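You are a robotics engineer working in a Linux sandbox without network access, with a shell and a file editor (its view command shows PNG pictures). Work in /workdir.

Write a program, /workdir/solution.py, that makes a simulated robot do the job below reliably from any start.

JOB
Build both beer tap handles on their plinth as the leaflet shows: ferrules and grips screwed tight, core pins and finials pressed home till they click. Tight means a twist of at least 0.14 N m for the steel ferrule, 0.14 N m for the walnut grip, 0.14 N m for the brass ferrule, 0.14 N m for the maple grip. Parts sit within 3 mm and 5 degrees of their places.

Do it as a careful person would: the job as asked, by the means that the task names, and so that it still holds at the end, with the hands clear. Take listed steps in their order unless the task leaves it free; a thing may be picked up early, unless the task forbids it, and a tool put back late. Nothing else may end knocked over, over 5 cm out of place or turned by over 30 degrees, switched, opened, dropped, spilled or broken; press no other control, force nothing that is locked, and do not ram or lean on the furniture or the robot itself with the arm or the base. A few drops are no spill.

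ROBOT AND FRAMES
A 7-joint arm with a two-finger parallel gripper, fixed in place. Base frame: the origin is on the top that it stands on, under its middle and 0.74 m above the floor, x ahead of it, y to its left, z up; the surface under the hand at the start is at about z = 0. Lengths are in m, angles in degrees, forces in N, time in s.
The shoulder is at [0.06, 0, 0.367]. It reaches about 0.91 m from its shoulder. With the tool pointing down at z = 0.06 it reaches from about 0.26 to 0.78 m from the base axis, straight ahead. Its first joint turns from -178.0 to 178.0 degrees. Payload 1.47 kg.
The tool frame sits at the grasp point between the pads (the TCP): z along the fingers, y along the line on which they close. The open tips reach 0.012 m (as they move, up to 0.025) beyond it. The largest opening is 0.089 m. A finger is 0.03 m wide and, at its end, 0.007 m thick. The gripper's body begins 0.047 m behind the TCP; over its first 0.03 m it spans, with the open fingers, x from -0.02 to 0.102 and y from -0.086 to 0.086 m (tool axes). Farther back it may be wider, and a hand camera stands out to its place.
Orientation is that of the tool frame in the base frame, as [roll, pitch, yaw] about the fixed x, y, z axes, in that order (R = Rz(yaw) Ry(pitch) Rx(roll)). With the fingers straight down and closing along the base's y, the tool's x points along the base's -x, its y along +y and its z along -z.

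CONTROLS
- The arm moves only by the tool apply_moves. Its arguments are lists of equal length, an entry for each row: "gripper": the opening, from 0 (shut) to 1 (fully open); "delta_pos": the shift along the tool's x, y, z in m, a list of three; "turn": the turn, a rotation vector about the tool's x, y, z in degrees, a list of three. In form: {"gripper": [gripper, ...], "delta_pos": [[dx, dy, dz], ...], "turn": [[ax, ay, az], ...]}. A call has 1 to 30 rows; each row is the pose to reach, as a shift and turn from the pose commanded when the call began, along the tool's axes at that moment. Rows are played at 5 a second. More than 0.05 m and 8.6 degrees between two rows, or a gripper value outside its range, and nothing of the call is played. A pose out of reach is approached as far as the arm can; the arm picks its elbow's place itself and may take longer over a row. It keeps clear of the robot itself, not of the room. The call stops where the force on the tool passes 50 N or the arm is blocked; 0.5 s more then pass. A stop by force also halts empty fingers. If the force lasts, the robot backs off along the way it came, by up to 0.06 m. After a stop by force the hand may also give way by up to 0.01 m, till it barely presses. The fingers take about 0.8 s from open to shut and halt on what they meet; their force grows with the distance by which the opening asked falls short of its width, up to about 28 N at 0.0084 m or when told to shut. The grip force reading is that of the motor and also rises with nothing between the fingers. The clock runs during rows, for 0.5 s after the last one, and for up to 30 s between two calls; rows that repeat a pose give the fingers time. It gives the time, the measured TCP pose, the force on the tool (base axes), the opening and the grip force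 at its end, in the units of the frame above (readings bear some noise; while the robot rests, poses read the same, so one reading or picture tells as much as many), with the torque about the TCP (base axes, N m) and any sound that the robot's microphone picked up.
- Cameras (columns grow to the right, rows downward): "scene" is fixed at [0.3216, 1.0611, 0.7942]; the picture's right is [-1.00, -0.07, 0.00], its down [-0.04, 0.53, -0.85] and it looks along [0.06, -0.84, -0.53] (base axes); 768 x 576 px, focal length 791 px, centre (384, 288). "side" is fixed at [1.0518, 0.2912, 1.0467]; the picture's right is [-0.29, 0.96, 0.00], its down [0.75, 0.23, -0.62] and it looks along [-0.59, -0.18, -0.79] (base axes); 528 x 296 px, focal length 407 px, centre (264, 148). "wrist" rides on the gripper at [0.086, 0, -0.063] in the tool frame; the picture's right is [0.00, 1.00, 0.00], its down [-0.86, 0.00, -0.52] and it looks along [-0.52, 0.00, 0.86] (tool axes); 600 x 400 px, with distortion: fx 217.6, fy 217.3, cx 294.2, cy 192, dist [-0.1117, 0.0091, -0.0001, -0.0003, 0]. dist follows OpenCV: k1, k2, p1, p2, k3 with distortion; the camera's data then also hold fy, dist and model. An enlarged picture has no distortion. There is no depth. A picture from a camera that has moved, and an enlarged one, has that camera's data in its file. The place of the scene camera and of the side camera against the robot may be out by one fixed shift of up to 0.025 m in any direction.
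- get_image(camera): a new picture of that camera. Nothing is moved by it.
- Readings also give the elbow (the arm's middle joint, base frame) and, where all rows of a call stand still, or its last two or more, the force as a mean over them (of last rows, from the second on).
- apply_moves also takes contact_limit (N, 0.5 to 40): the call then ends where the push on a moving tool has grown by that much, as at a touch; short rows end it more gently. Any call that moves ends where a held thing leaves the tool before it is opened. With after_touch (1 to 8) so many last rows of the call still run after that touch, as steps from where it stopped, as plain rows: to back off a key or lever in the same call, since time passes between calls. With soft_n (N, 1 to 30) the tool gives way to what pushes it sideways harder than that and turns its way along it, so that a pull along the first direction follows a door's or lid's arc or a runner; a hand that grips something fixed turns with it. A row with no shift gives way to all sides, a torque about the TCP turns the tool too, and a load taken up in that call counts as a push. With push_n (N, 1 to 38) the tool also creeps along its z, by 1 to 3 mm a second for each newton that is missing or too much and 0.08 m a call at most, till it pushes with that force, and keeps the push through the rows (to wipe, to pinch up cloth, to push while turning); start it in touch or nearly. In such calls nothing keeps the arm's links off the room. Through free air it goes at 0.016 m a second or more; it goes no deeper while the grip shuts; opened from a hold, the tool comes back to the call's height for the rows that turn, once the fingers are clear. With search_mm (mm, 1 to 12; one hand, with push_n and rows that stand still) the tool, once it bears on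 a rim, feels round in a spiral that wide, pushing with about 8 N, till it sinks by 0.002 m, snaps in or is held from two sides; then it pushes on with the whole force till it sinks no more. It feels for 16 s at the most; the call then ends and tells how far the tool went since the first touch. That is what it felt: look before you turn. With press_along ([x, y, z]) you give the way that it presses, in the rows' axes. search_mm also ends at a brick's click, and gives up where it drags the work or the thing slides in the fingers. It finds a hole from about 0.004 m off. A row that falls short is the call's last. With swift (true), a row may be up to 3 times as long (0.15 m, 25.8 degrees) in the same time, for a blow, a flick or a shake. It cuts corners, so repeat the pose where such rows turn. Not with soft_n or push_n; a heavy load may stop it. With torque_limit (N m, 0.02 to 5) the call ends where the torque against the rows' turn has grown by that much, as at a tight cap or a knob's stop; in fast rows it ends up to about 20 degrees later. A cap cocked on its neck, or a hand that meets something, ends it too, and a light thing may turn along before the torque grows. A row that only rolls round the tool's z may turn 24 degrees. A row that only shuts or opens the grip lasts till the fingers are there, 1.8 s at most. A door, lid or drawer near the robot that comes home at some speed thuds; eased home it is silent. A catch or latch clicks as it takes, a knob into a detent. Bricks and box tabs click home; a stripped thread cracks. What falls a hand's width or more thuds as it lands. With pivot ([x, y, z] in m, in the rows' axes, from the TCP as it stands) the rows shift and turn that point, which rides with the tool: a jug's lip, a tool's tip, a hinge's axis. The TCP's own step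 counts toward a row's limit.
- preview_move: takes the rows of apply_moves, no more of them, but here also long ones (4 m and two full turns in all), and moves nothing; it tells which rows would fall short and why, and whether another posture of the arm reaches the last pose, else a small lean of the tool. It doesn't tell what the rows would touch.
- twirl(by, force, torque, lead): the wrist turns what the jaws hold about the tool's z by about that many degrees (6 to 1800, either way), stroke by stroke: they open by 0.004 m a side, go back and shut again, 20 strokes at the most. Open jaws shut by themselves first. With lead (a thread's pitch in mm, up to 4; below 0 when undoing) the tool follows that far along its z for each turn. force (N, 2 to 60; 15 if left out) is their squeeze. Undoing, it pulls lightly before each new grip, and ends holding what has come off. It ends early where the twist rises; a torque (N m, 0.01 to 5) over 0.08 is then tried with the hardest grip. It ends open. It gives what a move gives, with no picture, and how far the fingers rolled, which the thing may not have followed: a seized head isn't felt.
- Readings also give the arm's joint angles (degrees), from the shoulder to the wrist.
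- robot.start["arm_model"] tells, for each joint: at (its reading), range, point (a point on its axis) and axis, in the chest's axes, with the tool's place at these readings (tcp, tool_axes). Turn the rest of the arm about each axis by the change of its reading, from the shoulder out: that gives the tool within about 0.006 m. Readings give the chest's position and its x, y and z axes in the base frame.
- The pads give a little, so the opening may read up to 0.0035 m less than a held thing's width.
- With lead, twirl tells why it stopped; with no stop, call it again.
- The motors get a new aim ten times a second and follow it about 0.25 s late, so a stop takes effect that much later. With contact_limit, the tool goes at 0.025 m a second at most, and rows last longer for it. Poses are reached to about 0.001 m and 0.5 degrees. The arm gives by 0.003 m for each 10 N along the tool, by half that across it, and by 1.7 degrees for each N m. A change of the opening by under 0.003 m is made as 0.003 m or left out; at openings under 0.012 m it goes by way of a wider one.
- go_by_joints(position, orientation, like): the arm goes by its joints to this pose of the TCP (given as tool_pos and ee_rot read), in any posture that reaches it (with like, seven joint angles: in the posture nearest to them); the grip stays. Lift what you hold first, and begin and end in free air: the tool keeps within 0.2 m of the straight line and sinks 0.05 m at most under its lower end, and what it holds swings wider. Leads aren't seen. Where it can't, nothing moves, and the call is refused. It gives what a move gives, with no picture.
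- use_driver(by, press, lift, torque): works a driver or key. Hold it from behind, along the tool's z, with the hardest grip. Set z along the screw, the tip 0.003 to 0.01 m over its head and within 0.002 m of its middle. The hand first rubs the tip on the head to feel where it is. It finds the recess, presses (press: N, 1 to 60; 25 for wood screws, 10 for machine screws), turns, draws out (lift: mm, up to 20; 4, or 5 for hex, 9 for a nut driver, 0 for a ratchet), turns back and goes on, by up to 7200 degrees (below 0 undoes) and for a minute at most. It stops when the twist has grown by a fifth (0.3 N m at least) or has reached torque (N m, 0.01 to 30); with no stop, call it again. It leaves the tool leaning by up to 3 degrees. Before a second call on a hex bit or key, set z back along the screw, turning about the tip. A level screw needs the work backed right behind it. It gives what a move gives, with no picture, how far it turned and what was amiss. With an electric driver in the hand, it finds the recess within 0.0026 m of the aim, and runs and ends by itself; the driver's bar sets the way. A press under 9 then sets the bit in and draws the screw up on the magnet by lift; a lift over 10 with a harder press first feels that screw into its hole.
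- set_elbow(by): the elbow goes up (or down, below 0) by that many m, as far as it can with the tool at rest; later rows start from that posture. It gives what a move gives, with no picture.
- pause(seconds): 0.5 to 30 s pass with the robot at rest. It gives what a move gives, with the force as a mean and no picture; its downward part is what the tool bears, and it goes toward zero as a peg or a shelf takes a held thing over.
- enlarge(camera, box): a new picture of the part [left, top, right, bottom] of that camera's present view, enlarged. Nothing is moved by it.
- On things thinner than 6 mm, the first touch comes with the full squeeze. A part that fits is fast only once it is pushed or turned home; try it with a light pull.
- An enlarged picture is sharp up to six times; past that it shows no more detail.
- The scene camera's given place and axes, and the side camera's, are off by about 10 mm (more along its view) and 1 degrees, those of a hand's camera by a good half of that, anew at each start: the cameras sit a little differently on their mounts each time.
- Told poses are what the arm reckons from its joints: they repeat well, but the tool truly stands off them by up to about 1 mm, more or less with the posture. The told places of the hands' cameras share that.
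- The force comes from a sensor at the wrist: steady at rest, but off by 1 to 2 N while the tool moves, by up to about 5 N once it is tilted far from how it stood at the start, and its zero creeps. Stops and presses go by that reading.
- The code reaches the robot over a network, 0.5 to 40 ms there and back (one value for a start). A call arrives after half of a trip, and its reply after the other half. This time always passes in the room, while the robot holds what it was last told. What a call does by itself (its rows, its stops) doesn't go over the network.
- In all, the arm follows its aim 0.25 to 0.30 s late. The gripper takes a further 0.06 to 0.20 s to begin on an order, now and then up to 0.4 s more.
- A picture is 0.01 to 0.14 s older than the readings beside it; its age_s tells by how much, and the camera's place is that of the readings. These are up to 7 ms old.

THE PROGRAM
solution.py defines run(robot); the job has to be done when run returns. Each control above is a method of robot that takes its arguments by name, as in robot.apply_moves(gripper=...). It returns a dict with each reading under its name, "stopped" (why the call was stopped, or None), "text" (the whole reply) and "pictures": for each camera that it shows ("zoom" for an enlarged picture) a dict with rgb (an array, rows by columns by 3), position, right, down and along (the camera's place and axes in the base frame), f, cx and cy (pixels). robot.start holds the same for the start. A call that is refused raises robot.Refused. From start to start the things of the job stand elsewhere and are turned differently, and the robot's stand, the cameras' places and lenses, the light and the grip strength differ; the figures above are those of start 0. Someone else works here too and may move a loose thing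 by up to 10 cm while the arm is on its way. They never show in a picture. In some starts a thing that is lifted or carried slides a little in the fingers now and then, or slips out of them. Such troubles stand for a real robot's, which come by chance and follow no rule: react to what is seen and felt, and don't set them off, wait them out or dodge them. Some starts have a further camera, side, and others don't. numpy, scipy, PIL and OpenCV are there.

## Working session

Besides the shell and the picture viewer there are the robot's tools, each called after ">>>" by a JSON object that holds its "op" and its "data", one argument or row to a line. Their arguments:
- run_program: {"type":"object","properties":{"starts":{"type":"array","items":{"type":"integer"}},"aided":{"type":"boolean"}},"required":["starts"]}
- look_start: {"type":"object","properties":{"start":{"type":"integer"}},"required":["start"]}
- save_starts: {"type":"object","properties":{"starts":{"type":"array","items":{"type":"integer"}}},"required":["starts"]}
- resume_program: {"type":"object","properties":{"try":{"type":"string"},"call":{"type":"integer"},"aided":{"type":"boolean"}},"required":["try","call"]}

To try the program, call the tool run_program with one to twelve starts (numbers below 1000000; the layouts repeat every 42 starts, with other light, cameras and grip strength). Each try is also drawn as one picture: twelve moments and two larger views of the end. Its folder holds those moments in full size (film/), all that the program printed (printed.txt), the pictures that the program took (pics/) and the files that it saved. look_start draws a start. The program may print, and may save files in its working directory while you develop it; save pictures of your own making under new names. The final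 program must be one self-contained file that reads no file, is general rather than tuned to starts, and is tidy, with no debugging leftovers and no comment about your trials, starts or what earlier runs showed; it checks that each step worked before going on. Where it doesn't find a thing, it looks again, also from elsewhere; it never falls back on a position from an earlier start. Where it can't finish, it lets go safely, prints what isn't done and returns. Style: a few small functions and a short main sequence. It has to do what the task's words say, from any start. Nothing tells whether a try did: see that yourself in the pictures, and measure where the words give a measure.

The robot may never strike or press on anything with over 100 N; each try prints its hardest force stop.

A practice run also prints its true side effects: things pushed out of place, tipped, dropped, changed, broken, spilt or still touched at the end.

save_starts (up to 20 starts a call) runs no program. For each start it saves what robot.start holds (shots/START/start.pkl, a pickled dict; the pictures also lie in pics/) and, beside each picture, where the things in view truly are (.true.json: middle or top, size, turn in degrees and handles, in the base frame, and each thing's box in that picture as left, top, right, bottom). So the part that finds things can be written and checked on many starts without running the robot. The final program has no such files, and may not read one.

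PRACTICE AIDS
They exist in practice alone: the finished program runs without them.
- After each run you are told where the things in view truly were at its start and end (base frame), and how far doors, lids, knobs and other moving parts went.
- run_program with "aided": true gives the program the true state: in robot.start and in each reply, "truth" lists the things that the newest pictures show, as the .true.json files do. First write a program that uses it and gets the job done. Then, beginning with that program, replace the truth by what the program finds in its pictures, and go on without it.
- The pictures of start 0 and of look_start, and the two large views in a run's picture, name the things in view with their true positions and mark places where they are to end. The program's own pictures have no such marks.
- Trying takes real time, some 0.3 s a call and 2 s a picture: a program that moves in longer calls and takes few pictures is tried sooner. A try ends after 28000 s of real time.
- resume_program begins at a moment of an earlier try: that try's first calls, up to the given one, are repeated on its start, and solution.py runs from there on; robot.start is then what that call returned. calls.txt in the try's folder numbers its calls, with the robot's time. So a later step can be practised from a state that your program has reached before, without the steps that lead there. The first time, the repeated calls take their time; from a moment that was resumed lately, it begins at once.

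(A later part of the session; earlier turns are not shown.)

```bash
cd /workdir && cat src/k_grasp.py src/l_build.py
```

```text
# ---------------------------------------------------------------- taking a part and setting it down

SPARE, HOVER, LIFT = 0.016, 0.045, 0.03
Hold = collections.namedtuple("Hold", "held opening width fits")


def pitch_of(held):
    """The tilt of the hand at which the held thing is upright."""
    return np.degrees(np.arctan2(held.axis[0], -held.axis[2]))


def setting_down(held, width):
    """Cost, tilt of the hand and height of the TCP with which to let go of a part: upright if possible, else lying."""
    shape, tilts = held.shape, np.arange(-25, 66, 2.5)
    rotations, boxes = down(0, tilts), hand_boxes(width + SPARE, width)
    leans = angle(rotations @ held.axis, Z)
    leans = np.minimum(leans, 180 - leans) if shape.two_faced else leans
    touching = shape.rest(rotations @ held.rotation) - rotations[:, 2] @ held.place
    lowest = 0.002 - np.min(rotations[:, 2] @ box_corners(boxes).T - np.repeat(boxes[:, 6], 8), axis=1)
    toppled = 4 + abs(leans - (100 if shape is BALL else 90)) / 15
    costs = np.where(leans < shape.lean, (leans / (shape.lean + 1)) ** 2, toppled) + (tilts / 100) ** 2
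    costs += np.maximum(lowest - touching, 0) / 0.003
    best = costs.argmin()
    return costs[best], tilts[best], max(touching[best], lowest[best])


@functools.cache
def holds(name, upright):
    """For each attitude of the part in the hand, the ways to hold it so, with their costs."""
    shape, found = PARTS[name].shape, []
    grips = [(down(0, pitch).T, 2 * shape.radius, shape.waist, pitch) for pitch in np.arange(-180, 180, 7.5)]
    grips.append((down(0, 90).T, 2 * shape.radius, 0, 90) if shape is PIN else (turn(X, 90), shape.length, 0, 90))
    for attitude, width, waist, pitch in grips:
        fits = -15 <= pitch < 90 if shape is PIN else upright and -15 <= pitch <= 30
        ways = []
        for aside, deep in grid(span(0.008, 0.004), [0.013, 0.009, 0.006, 0.003, 0, -0.002]):
            place = np.array([aside, 0, tip_reach(width) - deep]) - waist * attitude[:, 2]
            held = Thing(name, shape, place, attitude)
            if -0.033 < held.at(shape.point)[:, 2].min() < tip_reach(width) - 0.0045:
                cost = abs(pitch) / 30 if fits else 1 + setting_down(held, width)[0]
                cost += 50 * abs(aside) + 0.008 / (deep + 0.003) - 0.3
                ways += [(cost + 30 * (SPARE - spare), Hold(held, width + spare, width, fits)) for spare in (SPARE, 0.008)]
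        found.append((attitude, ways))
    return found


def awkwardness(place, rotation):
    lean, roll = lean_and_roll(place, rotation)
    return (norm(lean) / 90) ** 2 + 0.7 * (roll / 180) ** 2 + 3 * rotation[2, 1] ** 2


def grasp_frames(thing):
    """Frames of the part to plan in: with either end up if both are alike, and as if upright if it only leans."""
    tilt = angle(thing.axis, Z)
    frame = turn(Z, heading(thing.axis)) @ turn(Y, tilt)
    for frame in [frame, frame @ turn(X, 180)][:1 + thing.shape.two_faced]:
        tilt = angle(frame[:, 2], Z)
        yield frame, tilt < 8, 0
        if 8 <= tilt < 35:
            yield np.eye(3), False, 2


def grasps(job, thing):
    """Routes to grip the part and lift it, the best first."""
    room, routes = job.room(thing.name), []
    for (frame, upright, doubt), spin in itertools.product(grasp_frames(thing), turn(Z, np.arange(0, 360, 12))):
        for attitude, ways in holds(thing.name, upright):
            rotation = frame @ spin @ attitude.T
            if rotation[2, 2] < -0.42 and rotation[2, 0] > -0.6 and abs(rotation[2, 1]) < 0.65:
                extra, path = doubt + awkwardness(thing.place, rotation), (-HOVER * rotation[:, 2], 0, LIFT * Z)
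                for cost, hold in ways:
                    place = thing.place - rotation @ hold.held.place
                    routes.append(Route(cost + extra, [(place + shift, rotation) for shift in path], hold))
    return by_cost(routes, lambda route: crowding(room, route.poses, hand_boxes(*route.choice[1:3]), 0.007))


def still_there(job, thing):
    """Whether a picture from where the hand is shows the part as it was measured."""
    seen = Thing(thing.name, thing.shape, thing.place, thing.rotation, STANDING[:2])
    fit([seen], [job.arm.picture(thing.place, 0.02 + thing.shape.length / 2)], [3, 3, 2, 2, 1.5, 1.5, 1])
    return seen.score > 0.25 and norm(seen.place - thing.place) < 0.003


def close_on(job, pose, hold):
    """Feel down to the pose, shut the fingers and check that they have the part."""
    arm, start = job.arm, job.arm.pose
    arm.grip(hold.opening)
    arm.move(*pose, step=0.003, contact_limit=4)
    if norm(arm.place - pose[0]) < 0.004:
        arm.grip(0)
    if arm.opening > 0 or not -0.005 < arm.width - hold.width < 0.003:
        arm.grip(hold.opening)
        arm.move(*start, step=0.02)
        raise Trouble("the fingers did not get it")
    job.held = copy.copy(hold.held)
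    job.held.place = job.held.place + (pose[0] - arm.place) @ arm.rotation * [1, 0, 1]


def drags(job, thing):
    """Routes for shut fingertips to come down on the part and draw it toward open ground, the best first."""
    room, shape, routes = job.room(thing.name), thing.shape, []
    around = room.points[room.points[:, 2] > thing.place[2] - shape.rest(thing.rotation) + 0.004]
    ends = thing.at(np.outer([-1, 1], Z) * max(shape.length / 2 - shape.radius, 0))
    top = thing.place + shape.rest(-thing.rotation) * Z
    for way in level(np.arange(0, 360, 20)):
        clear = [min(segment_distance(around, *ends + far * way).min(), room.wall_gap(ends + far * way))
                 for far in (0.007, 0.015, 0.03, 0.045)]
        cost = -200 * min(clear) - 50 * np.mean(clear) + 10 * abs(polar(top + 0.045 * way)[1] - 0.45)
        for roll, tilt, side in grid(span(150, 30), (-20, 0, 20, 40), (-20, 0, 20)):
            rotation = down(polar(top)[0] + roll, tilt) @ turn(X, side)
            poses = [(top - tip_reach(0) * rotation[:, 2] + shift, rotation) for shift in (0.03 * Z, 0, 0.045 * way)]
            routes.append(Route(cost + 3 * awkwardness(top, rotation), poses))
    return by_cost(routes, lambda route: crowding(room, route.poses, hand_boxes(0, 0), 0.005))


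def drag(job, thing):
    """Draw a part out from where the fingers cannot get round it."""
    arm = job.arm
    arm.grip(0)
    _, (above, (start, rotation), (end, _)), _ = enter(job, drags(job, thing))
    job.left_at[thing.name] = job.things.pop(thing.name).place + 0.7 * (end - start)
    arm.move(start - 0.004 * Z, step=0.002, contact_limit=3)
    arm.move(arm.place + end - start, step=0.003, push_n=5, press_along=(-Z @ rotation).tolist())
    arm.move(arm.place + 0.04 * Z, step=0.01)


def take(job, name):
    """Pick the part up; returns whether it is held so that it can be fitted."""
    arm, doubted = job.arm, []
    for _ in range(4):
        thing = find(job, name)
        if thing.shape is BALL:
            thing = job.things[name] = turned_ball(job, thing)
        arm.opening = 2 * thing.shape.radius + SPARE
        try:
            _, (hover, grasp, lifted), hold = enter(job, grasps(job, thing))
        except Trouble:
            drag(job, thing)
            continue
        job.left_at[name] = job.things.pop(name).place
        if still_there(job, thing) or any(norm(thing.place - place) < 0.003 for place in doubted):
            close_on(job, grasp, hold)
            arm.follow(line(arm.pose, lifted, 0.01) + line(lifted, (hover[0] + LIFT * Z, hover[1]), 0.025))
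            return hold.fits
        doubted.append(thing.place)
    raise Trouble("it could not be picked up")


def let_go(job):
    """Open the fingers and lift them clear."""
    arm = job.arm
    if job.held is not None:
        job.left_at[job.held.name] = np.minimum(arm.place + arm.rotation @ job.held.place, [9, 9, 0.025])
    job.held = None
    arm.grip(min(arm.width + SPARE, OPEN))
    arm.move(arm.place + 0.06 * Z, step=0.02)


def free_spots(job, room):
    """Places on the bare bench with their costs: best in easy reach, far from things and walls."""
    spots = job.things["plinth"].at(grid(span(0.45, 0.03), np.arange(-0.27, 0.22, 0.03), [0]))
    radii = norm((spots - SHOULDER)[:, :2], axis=1)
    clear = cKDTree(room.points[:, :2]).query(spots[:, :2])[0]
    walls = np.array([room.wall_gap(spot[None]) for spot in spots])
    costs = 3 * abs(radii - 0.45) - 10 * np.minimum(clear, 0.13) - 10 * np.minimum(walls, 0.28)
    costs += 2.5 * norm(spots - job.arm.place, axis=1) + job.chance.uniform(0, 0.3, len(spots))
    good = (radii > 0.3) & (radii < 0.62) & (clear > 0.055)
    return zip(spots[good], costs[good])


def set_down(job):
    """Put the held part on a free spot, upright if the grip allows."""
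    arm, room, held, routes = job.arm, job.room(), job.held, []
    _, tilt, height = setting_down(held, arm.width)
    boxes = hand_boxes(arm.width + SPARE, arm.width)
    for (spot, cost), roll in itertools.product(free_spots(job, room), span(120, 30)):
        rotation = down(polar(spot)[0] + roll, tilt)
        place = spot - rotation @ held.place * [1, 1, 0] + height * Z
        cost += ((abs(roll) - abs(tilt)) / 120) ** 2 - (rotation @ held.axis) @ level(polar(spot)[0])
        routes.append(Route(cost, [(place + 0.035 * Z, rotation), (place, rotation)]))
    route = enter(job, by_cost(routes, lambda route: crowding(room, route.poses, boxes, 0.02)))
    arm.move(route.poses[1][0] - MM * Z, step=0.002, contact_limit=3)
    let_go(job)


# ---------------------------------------------------------------- fitting a part to its handle

TWIST = 0.22


def on_axis(job, part, foot):
    """Where the part's middle is when its foot is at this height on the handle."""
    return job.studs[part.handle] + (foot + part.shape.length / 2) * Z


def below(job, part):
    return [PARTS[name] for name in job.mounted if PARTS[name].handle == part.handle]


def handle_top(job, part):
    return max([STUD_TOP] + [other.home + other.shape.length for other in below(job, part)])


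def holding_at(job, part, held, foot, yaw):
    """The tool pose that has the held part upright on the handle's axis, its foot at this height."""
    rotation = down(yaw, pitch_of(held))
    return on_axis(job, part, foot) - rotation @ held.place, rotation


def foot_of(arm, held):
    return (arm.place + arm.rotation @ held.place)[2] - held.shape.length / 2


def enter_handle(job, part, held, feet):
    """Go to the first of these heights over the handle, turned so that there is room at all of them; returns the yaw."""
    room = job.room(part.name, "plinth", *(other.name for other in below(job, part)))
    boxes, bearing = hand_boxes(2 * part.shape.radius + SPARE, 2 * part.shape.radius), polar(job.studs[part.handle])[0]
    routes = [Route((roll / 150) ** 2, [holding_at(job, part, held, foot, bearing + roll) for foot in feet], bearing + roll)
              for roll in span(165, 15)]
    return enter(job, by_cost(routes, lambda route: crowding(room, route.poses, boxes, 0.02))).choice


def seat(job, part):
    """Thread the held part onto the stud or pin, or into the bore, and lower it as far as it slides."""
    arm, top = job.arm, handle_top(job, part)
    rests = part.home + part.travel
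    lowest = max(rests, top - 0.042 - job.held.place[2] - part.shape.length / 2)
    yaw = enter_handle(job, part, job.held, [top + 0.015, lowest])
    arm.move(*holding_at(job, part, job.held, top - 0.007, yaw), step=0.0015, contact_limit=3)
    if foot_of(arm, job.held) > top - 0.004:
        arm.follow([arm.pose] * 2, push_n=4, search_mm=5, press_along=(-Z @ arm.rotation).tolist())
    if foot_of(arm, job.held) > top - 0.003:
        raise Trouble("it does not go on")
    job.things[part.name] = Thing(part.name, part.shape, on_axis(job, part, rests), np.eye(3))
    arm.move(*holding_at(job, part, job.held, foot_of(arm, job.held), yaw))
    arm.move(*holding_at(job, part, job.held, lowest, yaw), step=0.002 if lowest > top - 0.02 else 0.004, contact_limit=4)


def regrip(job, part, foot):
    """Grip the part that is on the handle, with the fingers round the handle's axis."""
    shape = part.shape
    width, deep = 2 * shape.radius, min(0.013, shape.waist + shape.length / 2 - 0.004)
    held = Thing(part.name, shape, (tip_reach(width) - deep + shape.waist) * Z, down(0).T)
    job.arm.opening = width + SPARE
    yaw = enter_handle(job, part, held, [max(foot + HOVER, handle_top(job, part) + 0.01), foot])
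    close_on(job, holding_at(job, part, held, foot, yaw), Hold(held, width + SPARE, width, True))


def screw(job, part):
    """Turn the gripped part till the twist is well over what counts as tight."""
    arm = job.arm
    job.held = None
    for _ in range(4):
        stopped = arm.call("twirl", by=1800, force=15, torque=TWIST, lead=1.5)["stopped"]
        arm.opening = arm.width
        if stopped:
            break
    if "twist" not in str(stopped):
        raise Trouble("it does not come tight")


def push_down(job, part, held):
    """Push the part down in small steps, each put back on the handle's axis, till it clicks; then ease off."""
    arm, push = job.arm, 0
    yaw, idle = heading(arm.rotation[:, 1]) + 90, arm.state["force"][2]

    def step(rise):
        return arm.move(*holding_at(job, part, held, foot_of(arm, held) + rise, yaw))["force"][2] - idle

    for _ in range(20):
        if not arm.clicks and push < 30 and foot_of(arm, held) > part.home - 0.004:
            push = step(-1.2 * MM)
    for _ in range(8):
        if push > 1.5:
            push = step(min(0.3 * push, 2) * MM)
    step(0)


def press(job, part):
    """Push the part home as it is gripped; if it slides in the fingers, push on its top with them shut."""
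    arm = job.arm
    push_down(job, part, job.held)
    if not arm.clicks:
        let_go(job)
        arm.grip(0)
        under = Thing(part.name, part.shape, (tip_reach(0) + part.shape.length / 2) * Z, down(0).T)
        yaw = enter_handle(job, part, under, [part.home + part.travel + 0.02, part.home])
        arm.move(*holding_at(job, part, under, part.home, yaw), step=0.002, contact_limit=3)
        push_down(job, part, under)
    if not arm.clicks:
        raise Trouble("it did not click")


def seen_on_handle(job, part):
    """The part as pictures show it on the handle, or None."""
    home, shape = on_axis(job, part, part.home), part.shape
    views = look(job, home, 0.03 + shape.length / 2, 3, home[2] + 0.25, 35)
    rises = np.arange(-0.002, handle_top(job, part) - part.home + 0.003, 0.0015)
    places = home - shape.length / 2 * Z + grid(span(0.0045, 0.0015), span(0.0045, 0.0015), rises)
    thing = measured(part.name, views, best_poses(shape, views, [np.eye(3)], places, MM)[0][1], np.eye(3), STANDING)
    thing.merit = merit(job, thing, views)
    return thing if thing.merit > 0.35 else None


def fetch(job, part):
    """End with the part in the hand, its foot pointing away from it; a lying part is stood up first."""
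    for _ in range(6):
        if take(job, part.name):
            return
        set_down(job)
    raise Trouble("it does not stand up")


def fasten(job, part):
    if part.fixing == "screw":
        screw(job, part)
    elif part.fixing == "press":
        press(job, part)
    job.fastened.add(part.name)


def free_hand(job, part):
    """After trouble: set down a part that is still carried, and let go of one that is on the handle."""
    if job.held is not None and job.arm.width > 0.003 and part.name not in job.things:
        with contextlib.suppress(Trouble):
            return set_down(job)
        with contextlib.suppress(Trouble):
            job.arm.move(job.arm.place * [1, 1, 0], step=0.004, contact_limit=3)
    let_go(job)


def put_on(job, part):
    """Bring the part from the bench onto its handle; it ends gripped so that it can be fastened."""
    job.fastened.discard(part.name)
    fetch(job, part)
    job.arm.clicks = 0
    seat(job, part)
    if part.fixing == "screw" or part.fixing and abs(pitch_of(job.held)) > 31:
        let_go(job)
        regrip(job, part, part.home + part.travel)


def mount(job, part):
    """Put the part on its handle, and go on till pictures show it in its place."""
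    seen = None
    for tolerance in [0.003] + [0.004] * 7:
        try:
            if seen:
                regrip(job, part, seen.place[2] - part.shape.length / 2)
            else:
                put_on(job, part)
            fasten(job, part)
            let_go(job)
        except Trouble as trouble:
            print(f"{part.name}: {trouble}; trying again")
            free_hand(job, part)
        seen = seen_on_handle(job, part)
        if seen:
            job.things[part.name] = seen
            if part.name in job.fastened and norm(seen.place - on_axis(job, part, part.home)) < tolerance:
                return job.mounted.append(part.name)
        elif part.name in job.things and norm((job.things[part.name].place - job.studs[part.handle])[:2]) < 0.01:
            del job.things[part.name]
    raise Trouble(f"the {part.name} could not be fitted")


def run(robot):
    job = Job(robot)
    try:
        overview, views = find_plinth(job)
        find_fixtures(job, overview + views)
        calibrate(job, views)
        tell_studs(job, views)
        take_stock(job, 1, 20)
        for part in PARTS.values():
            mount(job, part)
        print("Both tap handles are built.")
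    except (Trouble, robot.Refused) as trouble:
        print(f"Stopped: {trouble}. Not done:", ", ".join(name for name in PARTS if name not in job.mounted))
    with contextlib.suppress(Trouble):
        job.arm.move(*raised(job.arm.pose, 0.35))
```

```bash
cd /workdir && cat src/c_models.py src/h_find.py src/i_parts.py src/j_stock.py
```

```text
SOCKET = (5, 4), (5, 1), (6.1, 0)
FERRULE = turned(*SOCKET, (12.1, 0), (13, 1.2), (13, 16.7), (10.8, 24), (3.2, 24), (3.2, 36.8), (0, 36.8),
                 waist=14, lean=20)
GRIP = bored((11.3, 0), (13, 10), (14.9, 25), (16.4, 40), (17, 50), (16.9, 57), (15.6, 62), waist=50, lean=5)
PIN = turned((0, 0), (4.9, 0), (4.9, 98), (0, 98), waist=84, lean=0)
WIDE_COLLAR, SLIM_COLLAR = (bored((radius, 0.3), (radius, 11.7), waist=10, lean=30) for radius in (17.8, 15.8))
BARREL = bored((15.5, 0), (17.6, 6), (19.5, 14), (19.8, 21), (19.5, 28), (17.6, 36), (15.5, 42), waist=21, lean=15)
HOP_CONE = bored((15, 0), (19.6, 9), (17.6, 17.3), (20.5, 18.3), (16.9, 25.4), (19.8, 26.4), (13.6, 35.4), (16.6, 36.4),
                 (12, 42), waist=19, lean=12)
BALL = turned(*SOCKET, (8.9, 0), (12.8, 5), (14.2, 10), (14.5, 15), (13.8, 20), (11.5, 25), (7.5, 28.3), (3, 29.3),
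              (0, 29.3), waist=15, lean=24)
ACORN = turned(*SOCKET, (12.7, 0), (13.2, 1), (13.9, 10), (12.4, 17.5), (10.6, 22.5), (7.6, 27), (4.4, 30.2), (1.8, 31.8),
               (0, 32), waist=10, lean=20)
STUD_OFFSET, STUD_TOP, PIN_HOLDER = 0.052, 0.038, np.array([0, 0.098, 0.063])
STUD = [(0, 0), (15.3, 0), (15.3, 2), (4.8, 2), (4.8, 16), (0, 16)]
PLINTH = Shape([((-99.8, -39.8, 0), (99.8, 39.8, 21.3)), ((-120, -12, 0), (-100, 12, 2)), ((100, -12, 0), (120, 12, 2))],
               [((side * 52, 0, 22), STUD) for side in (-1, 1)], step=2)
RACK = Shape([((-70, -120, 0), (70, 120, 13.7)), ((-20, 83, 13.7), (20, 113, 39.6))], step=3)
LEAFLET = Shape([((-210, 0, 0), (210, 3, 297))], step=6)
LEAFLET_FOOT = Shape([((-210, 0, 0), (210, 193, 5))], step=6)
STAND = Shape([((-180, -128, 75), (140, 205, 100))], [((0, 0, 0), [(0, 0), (120, 0), (120, 75), (0, 75)])], step=6)

# The parts in the leaflet's order. A part's foot ends at the height home, after being screwed or pressed down by travel.
Part = collections.namedtuple("Part", "name handle shape home fixing travel colour")
STEEL, BRASS = (-0.05, 0.01, -0.01), (-0.3, 0.26, -0.85)
PARTS = {row[0]: Part(*row) for row in (
    ("steel ferrule", "steel", FERRULE, 0.024, "screw", 0.005, STEEL),
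    ("brass ferrule", "brass", FERRULE, 0.024, "screw", 0.005, BRASS),
    ("walnut grip", "steel", GRIP, 0.048, "screw", 0.005, (-0.17, 0.33, -0.23)),
    ("maple grip", "brass", GRIP, 0.048, "screw", 0.005, (0.3, 0.15, -0.24)),
    ("steel pin", "steel", PIN, 0.092, "press", 0.006, STEEL),
    ("brass pin", "brass", PIN, 0.092, "press", 0.006, BRASS),
    ("red collar", "steel", WIDE_COLLAR, 0.110, None, 0, (-0.45, 0.92, -0.06)),
    ("black collar", "brass", WIDE_COLLAR, 0.110, None, 0, (-0.75, 0.02, 0.02)),
    ("barrel", "steel", BARREL, 0.122, None, 0, (-0.15, 0.31, -0.39)),
    ("hop cone", "brass", HOP_CONE, 0.122, None, 0, (-0.25, -0.32, -0.66)),
    ("white collar", "steel", SLIM_COLLAR, 0.164, None, 0, (0.4, 0.03, -0.04)),
    ("blue collar", "brass", SLIM_COLLAR, 0.164, None, 0, (-0.3, -0.34, 0.49)),
    ("steel finial", "steel", BALL, 0.176, "press", 0.002, STEEL),
    ("brass finial", "brass", ACORN, 0.176, "press", 0.002, BRASS))}


# ---------------------------------------------------------------- finding the plinth, racks and leaflet

def best_poses(shape, views, rotations, places, blur, count=1, apart=0.05):
    """The best matches of a search that lie apart from each other, as (rotation, place)."""
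    scores = search(shape, views, rotations, places, blur)
    best, found = scores.max(0), []
    for _ in range(count):
        j = best.argmax()
        rotation = rotations[scores[:, j].argmax()]
        found.append((rotation, places[j] + shape.rest(rotation) * Z))
        best[norm(places - places[j], axis=1) < apart] = -1
    return found


def fixture(name, shape, views, rotations, places, count=1):
    """The best fit of a thing that stands flat on the bench."""
    things = [Thing(name, shape, place, rotation, ON_BENCH)
              for rotation, place in best_poses(shape, views, rotations, places, 6 * MM, count)]
    for thing in things:
        fit([thing], views, [10, 10, 7, 7, 5, 5, 3, 3])
    return max(things, key=lambda thing: thing.score)


def plinth_and_mount(rough, views, depth):
    """Fit both, supposing at first that the camera sits this much farther along its view than it is told."""
    plinth = Thing("plinth", PLINTH, rough.place, rough.rotation, ON_BENCH)
    views[0].mount[:] = [0, 0, 0, 0, 0, depth]
    fit([plinth], views, [4, 4, 3, 3, 2, 2, 1.5, 1.5], calibrate=True, astray=0.024)
    return plinth, views[0].mount.copy()


def find_plinth(job):
    """Find the plinth from high up, then measure it, and the hand camera's mount with it, from close by."""
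    arm, scene = job.arm, job.arm.robot.start["pictures"]["scene"]
    aim = polar(scene["position"] - np.array(scene["along"]) * scene["position"][2] / scene["along"][2])[0]
    arm.opening = OPEN
    arm.move(*raised(arm.pose, 0.4))
    for bearing in aim + np.array([0, 15, -15]):
        go_to(job, [(from_polar(bearing, 0.37, 0.50), down(bearing, 9))])
        middle = from_polar(bearing, 0.34, 0)
        overview = [arm.picture(middle + side * level(bearing + 90), 0.3) for side in (-0.15, 0.15)]
        places = middle + grid(span(0.24, 0.007), span(0.33, 0.007), [0]) @ turn(Z, bearing).T
        plinth = fixture("plinth", PLINTH, overview, turn(Z, np.arange(0, 180, 5)), places, 5)
        views = look(job, plinth.place, 0.12, 3, 0.42)
        plinth, arm.mount[:] = max((plinth_and_mount(plinth, views, depth) for depth in span(0.02, 0.01)),
                                   key=lambda pair: pair[0].score)
        if plinth.score > 0.4:
            if (plinth.place - SHOULDER) @ plinth.rotation[:, 1] < 0:
                plinth.rotation = plinth.rotation @ turn(Z, 180)
            job.things["plinth"] = plinth
            return overview, views
        arm.mount[:] = 0
    raise Trouble("the plinth was not found")


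def find_fixtures(job, views):
    plinth = job.things["plinth"]
    places = grid(span(0.11, 0.008), span(0.11, 0.008), [0])
    turns = turn(Z, span(40, 4)) @ plinth.rotation
    for name, side in (("steel rack", -1), ("brass rack", 1)):
        job.things[name] = fixture(name, RACK, views, turns, plinth.at(places + [side * 0.24, 0, 0]), 3)
    leaflet = fixture("leaflet", LEAFLET, views, turns @ turn(X, -30), plinth.at(places + [0, 0.18, 0.005]), 3)
    job.things["leaflet"] = leaflet
    job.things["leaflet foot"] = Thing("leaflet foot", LEAFLET_FOOT, leaflet.place * [1, 1, 0], leaflet.rotation @ turn(X, 30))


def calibrate(job, views):
    """Close pictures of the plinth with the wrist rolled far to each side fix the camera's mount."""
    plinth = job.things["plinth"]
    bearing, radius = polar(plinth.place)
    for roll in (-110, 0, 110):
        poses = [(from_polar(bearing, max(radius, 0.24), height), down(bearing + roll)) for height in (0.17, 0.22, 0.3, 0.36)]
        enter(job, [Route(0, [pose]) for pose in poses if job.room().gap(*pose, job.boxes()) > 0.029])
        views = views + [job.arm.picture(plinth.place + 0.02 * Z, 0.11)]
    fit([plinth], views, [4, 4, 3, 3, 2, 2] + [1.5] * 6 + [1] * 4, calibrate=True, astray=0.012)


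def tell_studs(job, views):
    """The brass stud is the one whose disc has less blue in it."""
    studs = job.things["plinth"].at(np.outer([-1, 1], X) * STUD_OFFSET)
    disc = 0.011 * level(np.arange(0, 360, 20)) + 0.024 * Z
    blue = [np.median([view.read(view.tones, view.project(stud + disc))[:, 2] for view in views]) for stud in studs]
    job.studs = dict(zip(("brass", "steel"), studs[np.argsort(blue)]))


def survey_views(job, spread, lean):
    """Pictures of the whole work area, each piece of it from three sides; a wider survey takes in the bench's open end."""
    views, pieces = [], [(-0.28, -0.17), (-0.28, 0.1), (0, 0.07), (0.28, 0.1), (0.28, -0.17), (0, -0.17)]
    for u, v in pieces + [(-0.5, -0.17), (-0.5, 0.1)] * (spread > 1):
        bearing, radius = polar(job.things["plinth"].at(spread * np.array([u, v, 0])))
        with contextlib.suppress(Trouble):
            views += look(job, from_polar(bearing, np.clip(radius, 0.17, 0.8), 0.015), 0.2 * spread, 3, 0.45, lean)
    return views


# ---------------------------------------------------------------- finding the parts

TUMBLING, STANDING = np.eye(6), np.eye(6)[3:]


def axes_round(tilts, step):
    """Rotations whose z has one of these tilts, about step degrees apart."""
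    return np.array([frame_along(turn(Z, bearing) @ turn(Y, tilt) @ Z) for tilt in tilts
                     for bearing in np.linspace(0, 360, max(1, round(360 / step * np.sin(np.radians(tilt)))), False)])


def top_heights(job, points):
    """How high the bench, a rack or the plinth is at each point."""
    heights = np.zeros(len(points))
    for name, top in (("steel rack", 0.0135), ("brass rack", 0.0135), ("plinth", 0.022)):
        heights[job.things[name].covers(points * [1, 1, 0] + 0.01 * Z)] = top
    return heights


def resting_places(job, point, reach, step):
    """Places within reach of a point, at all heights at which a part may rest or lean there."""
    flat = grid(span(reach, step), span(reach, step), [0]) + point * [1, 1, 0]
    tops = top_heights(job, point + grid(span(reach + 0.025, 0.01), span(reach + 0.025, 0.01), [0]))
    return np.concatenate([flat + z * Z for z in np.linspace(tops.min(), tops.max(), round(np.ptp(tops) / 0.007) + 1)])


def measured(name, views, place, rotation, freedom):
    """The part fitted near this pose; a search in fine steps gets the fit off gleams and shadows."""
    thing = Thing(name, PARTS[name].shape, place, rotation, freedom)
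    fit([thing], views, [3, 3, 2, 2])
    places = thing.place - thing.shape.rest(thing.rotation) * Z + grid(*[span(0.004, 0.001)] * 2, span(0.003, 0.0015))
    thing.place = best_poses(thing.shape, views, [thing.rotation], places, 0.7 * MM)[0][1]
    fit([thing], views, [2, 2, 1.5, 1.5, 1, 1])
    return thing


def pose_from(job, name, views, point, reach, fineness=1):
    """The likeliest pose of a part that rests within reach of the point, in any attitude; upright if in doubt."""
    shape, step = PARTS[name].shape, 0.002 / fineness
    tilts = np.arange(0, 91 if shape.two_faced else 181, 22.5 / fineness)
    rotations, places = axes_round(tilts, min(15, 0.7 / shape.length) / fineness), resting_places(job, point, reach, step)
    scores = search(shape, views, rotations, places, 0.65 * step, 50 * fineness)
    poses = [(places[j] + shape.rest(rotation) * Z, rotation) for j, rotation in zip(scores.argmax(1), rotations)]
    upright, best, things = measured(name, views, *poses[0], STANDING), scores.max(1), []
    while len(things) < 6 and best.max() > 0.7 * scores.max():
        i = best.argmax()
        best[angle(rotations[:, :, 2], rotations[i, :, 2]) < 21] = -1
        things.append(measured(name, views, *poses[i], TUMBLING))
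    other = max(things + [upright], key=lambda thing: thing.evidence)
    return other if other.evidence > upright.evidence + 8 + 0.1 * abs(upright.evidence) else upright


def colour_misfit(name, tones):
    """How unlike the part these tones (lightness against the surroundings, and colour) are; 1 is about normal."""
    colour = np.array(PARTS[name].colour)
    return np.sum(((tones - colour) / np.r_[0.35, 0.06 + 0.12 * norm(colour[1:]) * np.ones(2)]) ** 2, axis=-1)


def merit(job, thing, views):
    """How well both outline and colour fit.

    A standing pin has its foot hidden and mirrors the wood in all but its top; any straight edge is like a lying one.
    """
    ring, tones = level(np.arange(0, 360, 20))[:, :2], []
    spot, allowance = thing.place, 0
    if thing.shape is PIN:
        spot, allowance = (spot + 0.047 * Z, 0.15) if angle(thing.axis, Z) < 10 else (spot, -0.15)
    for view in views:
        pixel, size = view.project(spot), view.pixel_size(spot)
        inner, outer = (np.median(view.read(view.tones, pixel + ring * radius / size), axis=0)
                        for radius in (min(0.008, thing.shape.radius / 2 + 0.001), 0.03))
        tones.append(inner - job.grey - [outer[0], 0, 0])
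    return thing.score + allowance - 0.03 * colour_misfit(thing.name, np.median(tones, axis=0))


def open_ground(job, points):
    """Which points are on the bench and not taken up by the studs, the leaflet, the robot or a known part."""
    flat = points * [1, 1, 0]
    x, y, _ = ((flat - job.things["plinth"].place) @ job.things["plinth"].rotation).T
    free = (np.hypot(abs(x) - STUD_OFFSET, y) > 0.022) & (norm(flat, axis=1) > 0.11)
    free &= ~job.things["leaflet foot"].covers(flat + MM * Z)
    for thing in (job.things[name] for name in PARTS if name in job.things):
        ends = thing.at(np.outer([-1, 1], Z) * max(thing.shape.length / 2 - 0.012, 0))
        free &= segment_distance(flat, *ends * [1, 1, 0]) > thing.shape.radius + 0.006
    return free


def median_of_seen(values):
    """The median over the first axis, of those values that are not nan."""
    middle = np.maximum(np.isfinite(values).sum(0, keepdims=True) - 1, 0) // 2
    return np.nan_to_num(np.take_along_axis(np.sort(values, axis=0), middle, axis=0)[0])


class Survey:
    """Maps of the bench: its tones, and how surely something small stands at each point.

    A thing has edges that run all ways, and unlike a shadow it hides a different piece of the top from each view.
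    Places with more detail than at the first survey count more, since something has come to lie there.
    """

    def __init__(self, job, views):
        steps = span(0.7, 0.004) - 0.18, span(0.36, 0.004) - 0.05
        self.job, self.views, self.sheet = job, views, [len(row) for row in steps]
        self.points = job.things["plinth"].at(grid(*steps, [0]))
        self.points[:, 2] = top_heights(job, self.points)
        seen = np.array([self.sample(view) for view in views])
        looks, count = median_of_seen(seen), np.isfinite(seen[..., 4]).sum(0)
        parallax = np.nansum(abs(seen[..., 4] - looks[:, 4]), axis=0) / (count + 0.5)
        self.tones, self.blob = looks[:, :3], looks[:, 3] * np.minimum(self.smooth(parallax) / 0.04, 1) ** 2
        detail = self.smooth(np.nansum(abs(seen[..., 4]), axis=0) / (count + 0.5))
        job.first_detail = detail if job.first_detail is None else job.first_detail
        self.blob *= 1 + np.clip((detail - 1.3 * job.first_detail) / 0.015, 0, 3)

    def smooth(self, values):
        return ndimage.gaussian_filter(values.reshape(self.sheet), 1.5).ravel()

    def sample(self, view):
        """For each point: three tones and the curved edges just above it, and the fine detail right at it."""
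        size = view.eye[2] / view.f
        fine, middling, coarse = (functools.partial(cv2.GaussianBlur, ksize=(0, 0), sigmaX=width / size)
                                  for width in (0.002, 0.008, 0.025))
        clear = view.crests * norm(view.crests, axis=2, keepdims=True)
        curved = (middling(norm(clear, axis=2)) - norm(middling(clear), axis=2)) * np.float32(MM / size)
        tones, light = fine(view.tones), view.tones[..., 0]
        detail = view.read(tones[..., 0] - middling(light), view.project(self.points))
        tones[..., 0] -= coarse(light)
        pixels = view.project(self.points + 0.016 * Z)
        values = np.column_stack([view.read(np.dstack([tones, curved]), pixels), detail])
        return np.where(view.shows(pixels, 8)[:, None], values, np.float32("nan"))

    def spots(self, name, count=10):
        """Places where the part may be, the likeliest first."""
        shape, found = PARTS[name].shape, []
        tilts = (0,) if shape is BALL else (0, 90) if shape in (GRIP, PIN) else (0, 45, 90)
        values = self.blob * open_ground(self.job, self.points)
        values *= self.smooth(np.exp(-colour_misfit(name, self.tones - self.job.grey) / 4))
        highest = values.max()
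        while len(found) < count and values.max() > 0.1 * highest:
            peak, height = self.points[values.argmax()], values.max() / highest
            values[norm(self.points - peak, axis=1) < 0.025] = 0
            views = [view for view in self.views if view.shows(view.project(peak), 20)]
            views = sorted(views, key=lambda view: angle(view.eye - peak, Z))[:5]
            places = resting_places(self.job, peak, max(0.009, shape.length / 2 - 0.006), 0.003)
            scores = search(shape, views, axes_round(tilts, min(30, 1 / shape.length)), places, 2 * MM, 40).max(0)
            found.append((scores.max() + 0.1 * np.log(height), places[scores.argmax()] + 0.015 * Z))
        return [spot for _, spot in sorted(found, key=lambda pair: -pair[0])]


SEARCH_ORDER = ("steel pin", "brass pin", "red collar", "blue collar", "hop cone", "barrel", "walnut grip", "brass finial",
                "brass ferrule", "maple grip", "black collar", "white collar", "steel finial", "steel ferrule")
SURE, LIKELY = 0.4, 0.27


def inspect(job, name, spot):
    """Look closely at a spot; returns the part, or the missing one of like colour, that fits best there."""
    views = look(job, spot, 0.04 + PARTS[name].shape.length / 2, 3)
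    names = [other for other in PARTS if other not in job.things and colour_misfit(other, PARTS[name].colour) < 6]
    things = [pose_from(job, other, views, spot, 0.016) for other in names]
    for thing in things:
        taken = any(job.things[other].covers(thing.place) for other in PARTS if other in job.things)
        taken |= job.things["leaflet foot"].covers(thing.place * [1, 1, 0] + MM * Z)
        thing.merit = 0 if taken else merit(job, thing, views)
    return max(things, key=lambda thing: thing.merit)


def turned_ball(job, ball):
    """Which way the ball's foot points shows only from low down."""
    return pose_from(job, ball.name, look(job, ball.place, 0.03, 5, 0.25, 38), ball.place, 0.004, 2)


def find_among(job, name, spots, enough):
    """Inspect spots till the part is surely found; failing that, settle for the best fit if it is good enough."""
    doubtful = []
    for spot in spots:
        with contextlib.suppress(Trouble):
            thing = inspect(job, name, spot)
            if thing.merit > SURE:
                job.things[thing.name] = thing
            elif thing.name == name and thing.merit > enough:
                doubtful.append(thing)
        if name in job.things:
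            return
    if doubtful:
        job.things[name] = max(doubtful, key=lambda thing: thing.merit)


def take_stock(job, spread, lean):
    """Survey the bench, and find every part whose place is not known."""
    views = survey_views(job, spread, lean)
    find_fixtures(job, views)
    survey = Survey(job, views)
    job.grey = np.median(survey.tones[survey.blob > 0], axis=0) * [0, 1, 1]
    for name in SEARCH_ORDER:
        if name not in job.things and PARTS[name].shape is PIN:
            racks = sorted(("steel", "brass"), key=lambda handle: handle != PARTS[name].handle)
            find_among(job, name, [job.things[rack + " rack"].at(PIN_HOLDER) for rack in racks], LIKELY)
        if name not in job.things:
            find_among(job, name, survey.spots(name)[:6], LIKELY)


def find(job, name):
    """Make sure that the part's place is known: look where it was left, then all over, then from elsewhere."""
    if name not in job.things and name in job.left_at:
        find_among(job, name, [job.left_at.pop(name)], LIKELY + 0.05)
    for spread, lean in ((1, 20), (1.3, 30)):
        if name not in job.things:
            take_stock(job, spread, lean)
    if name not in job.things:
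        raise Trouble("it was not found")
    return job.things[name]
```

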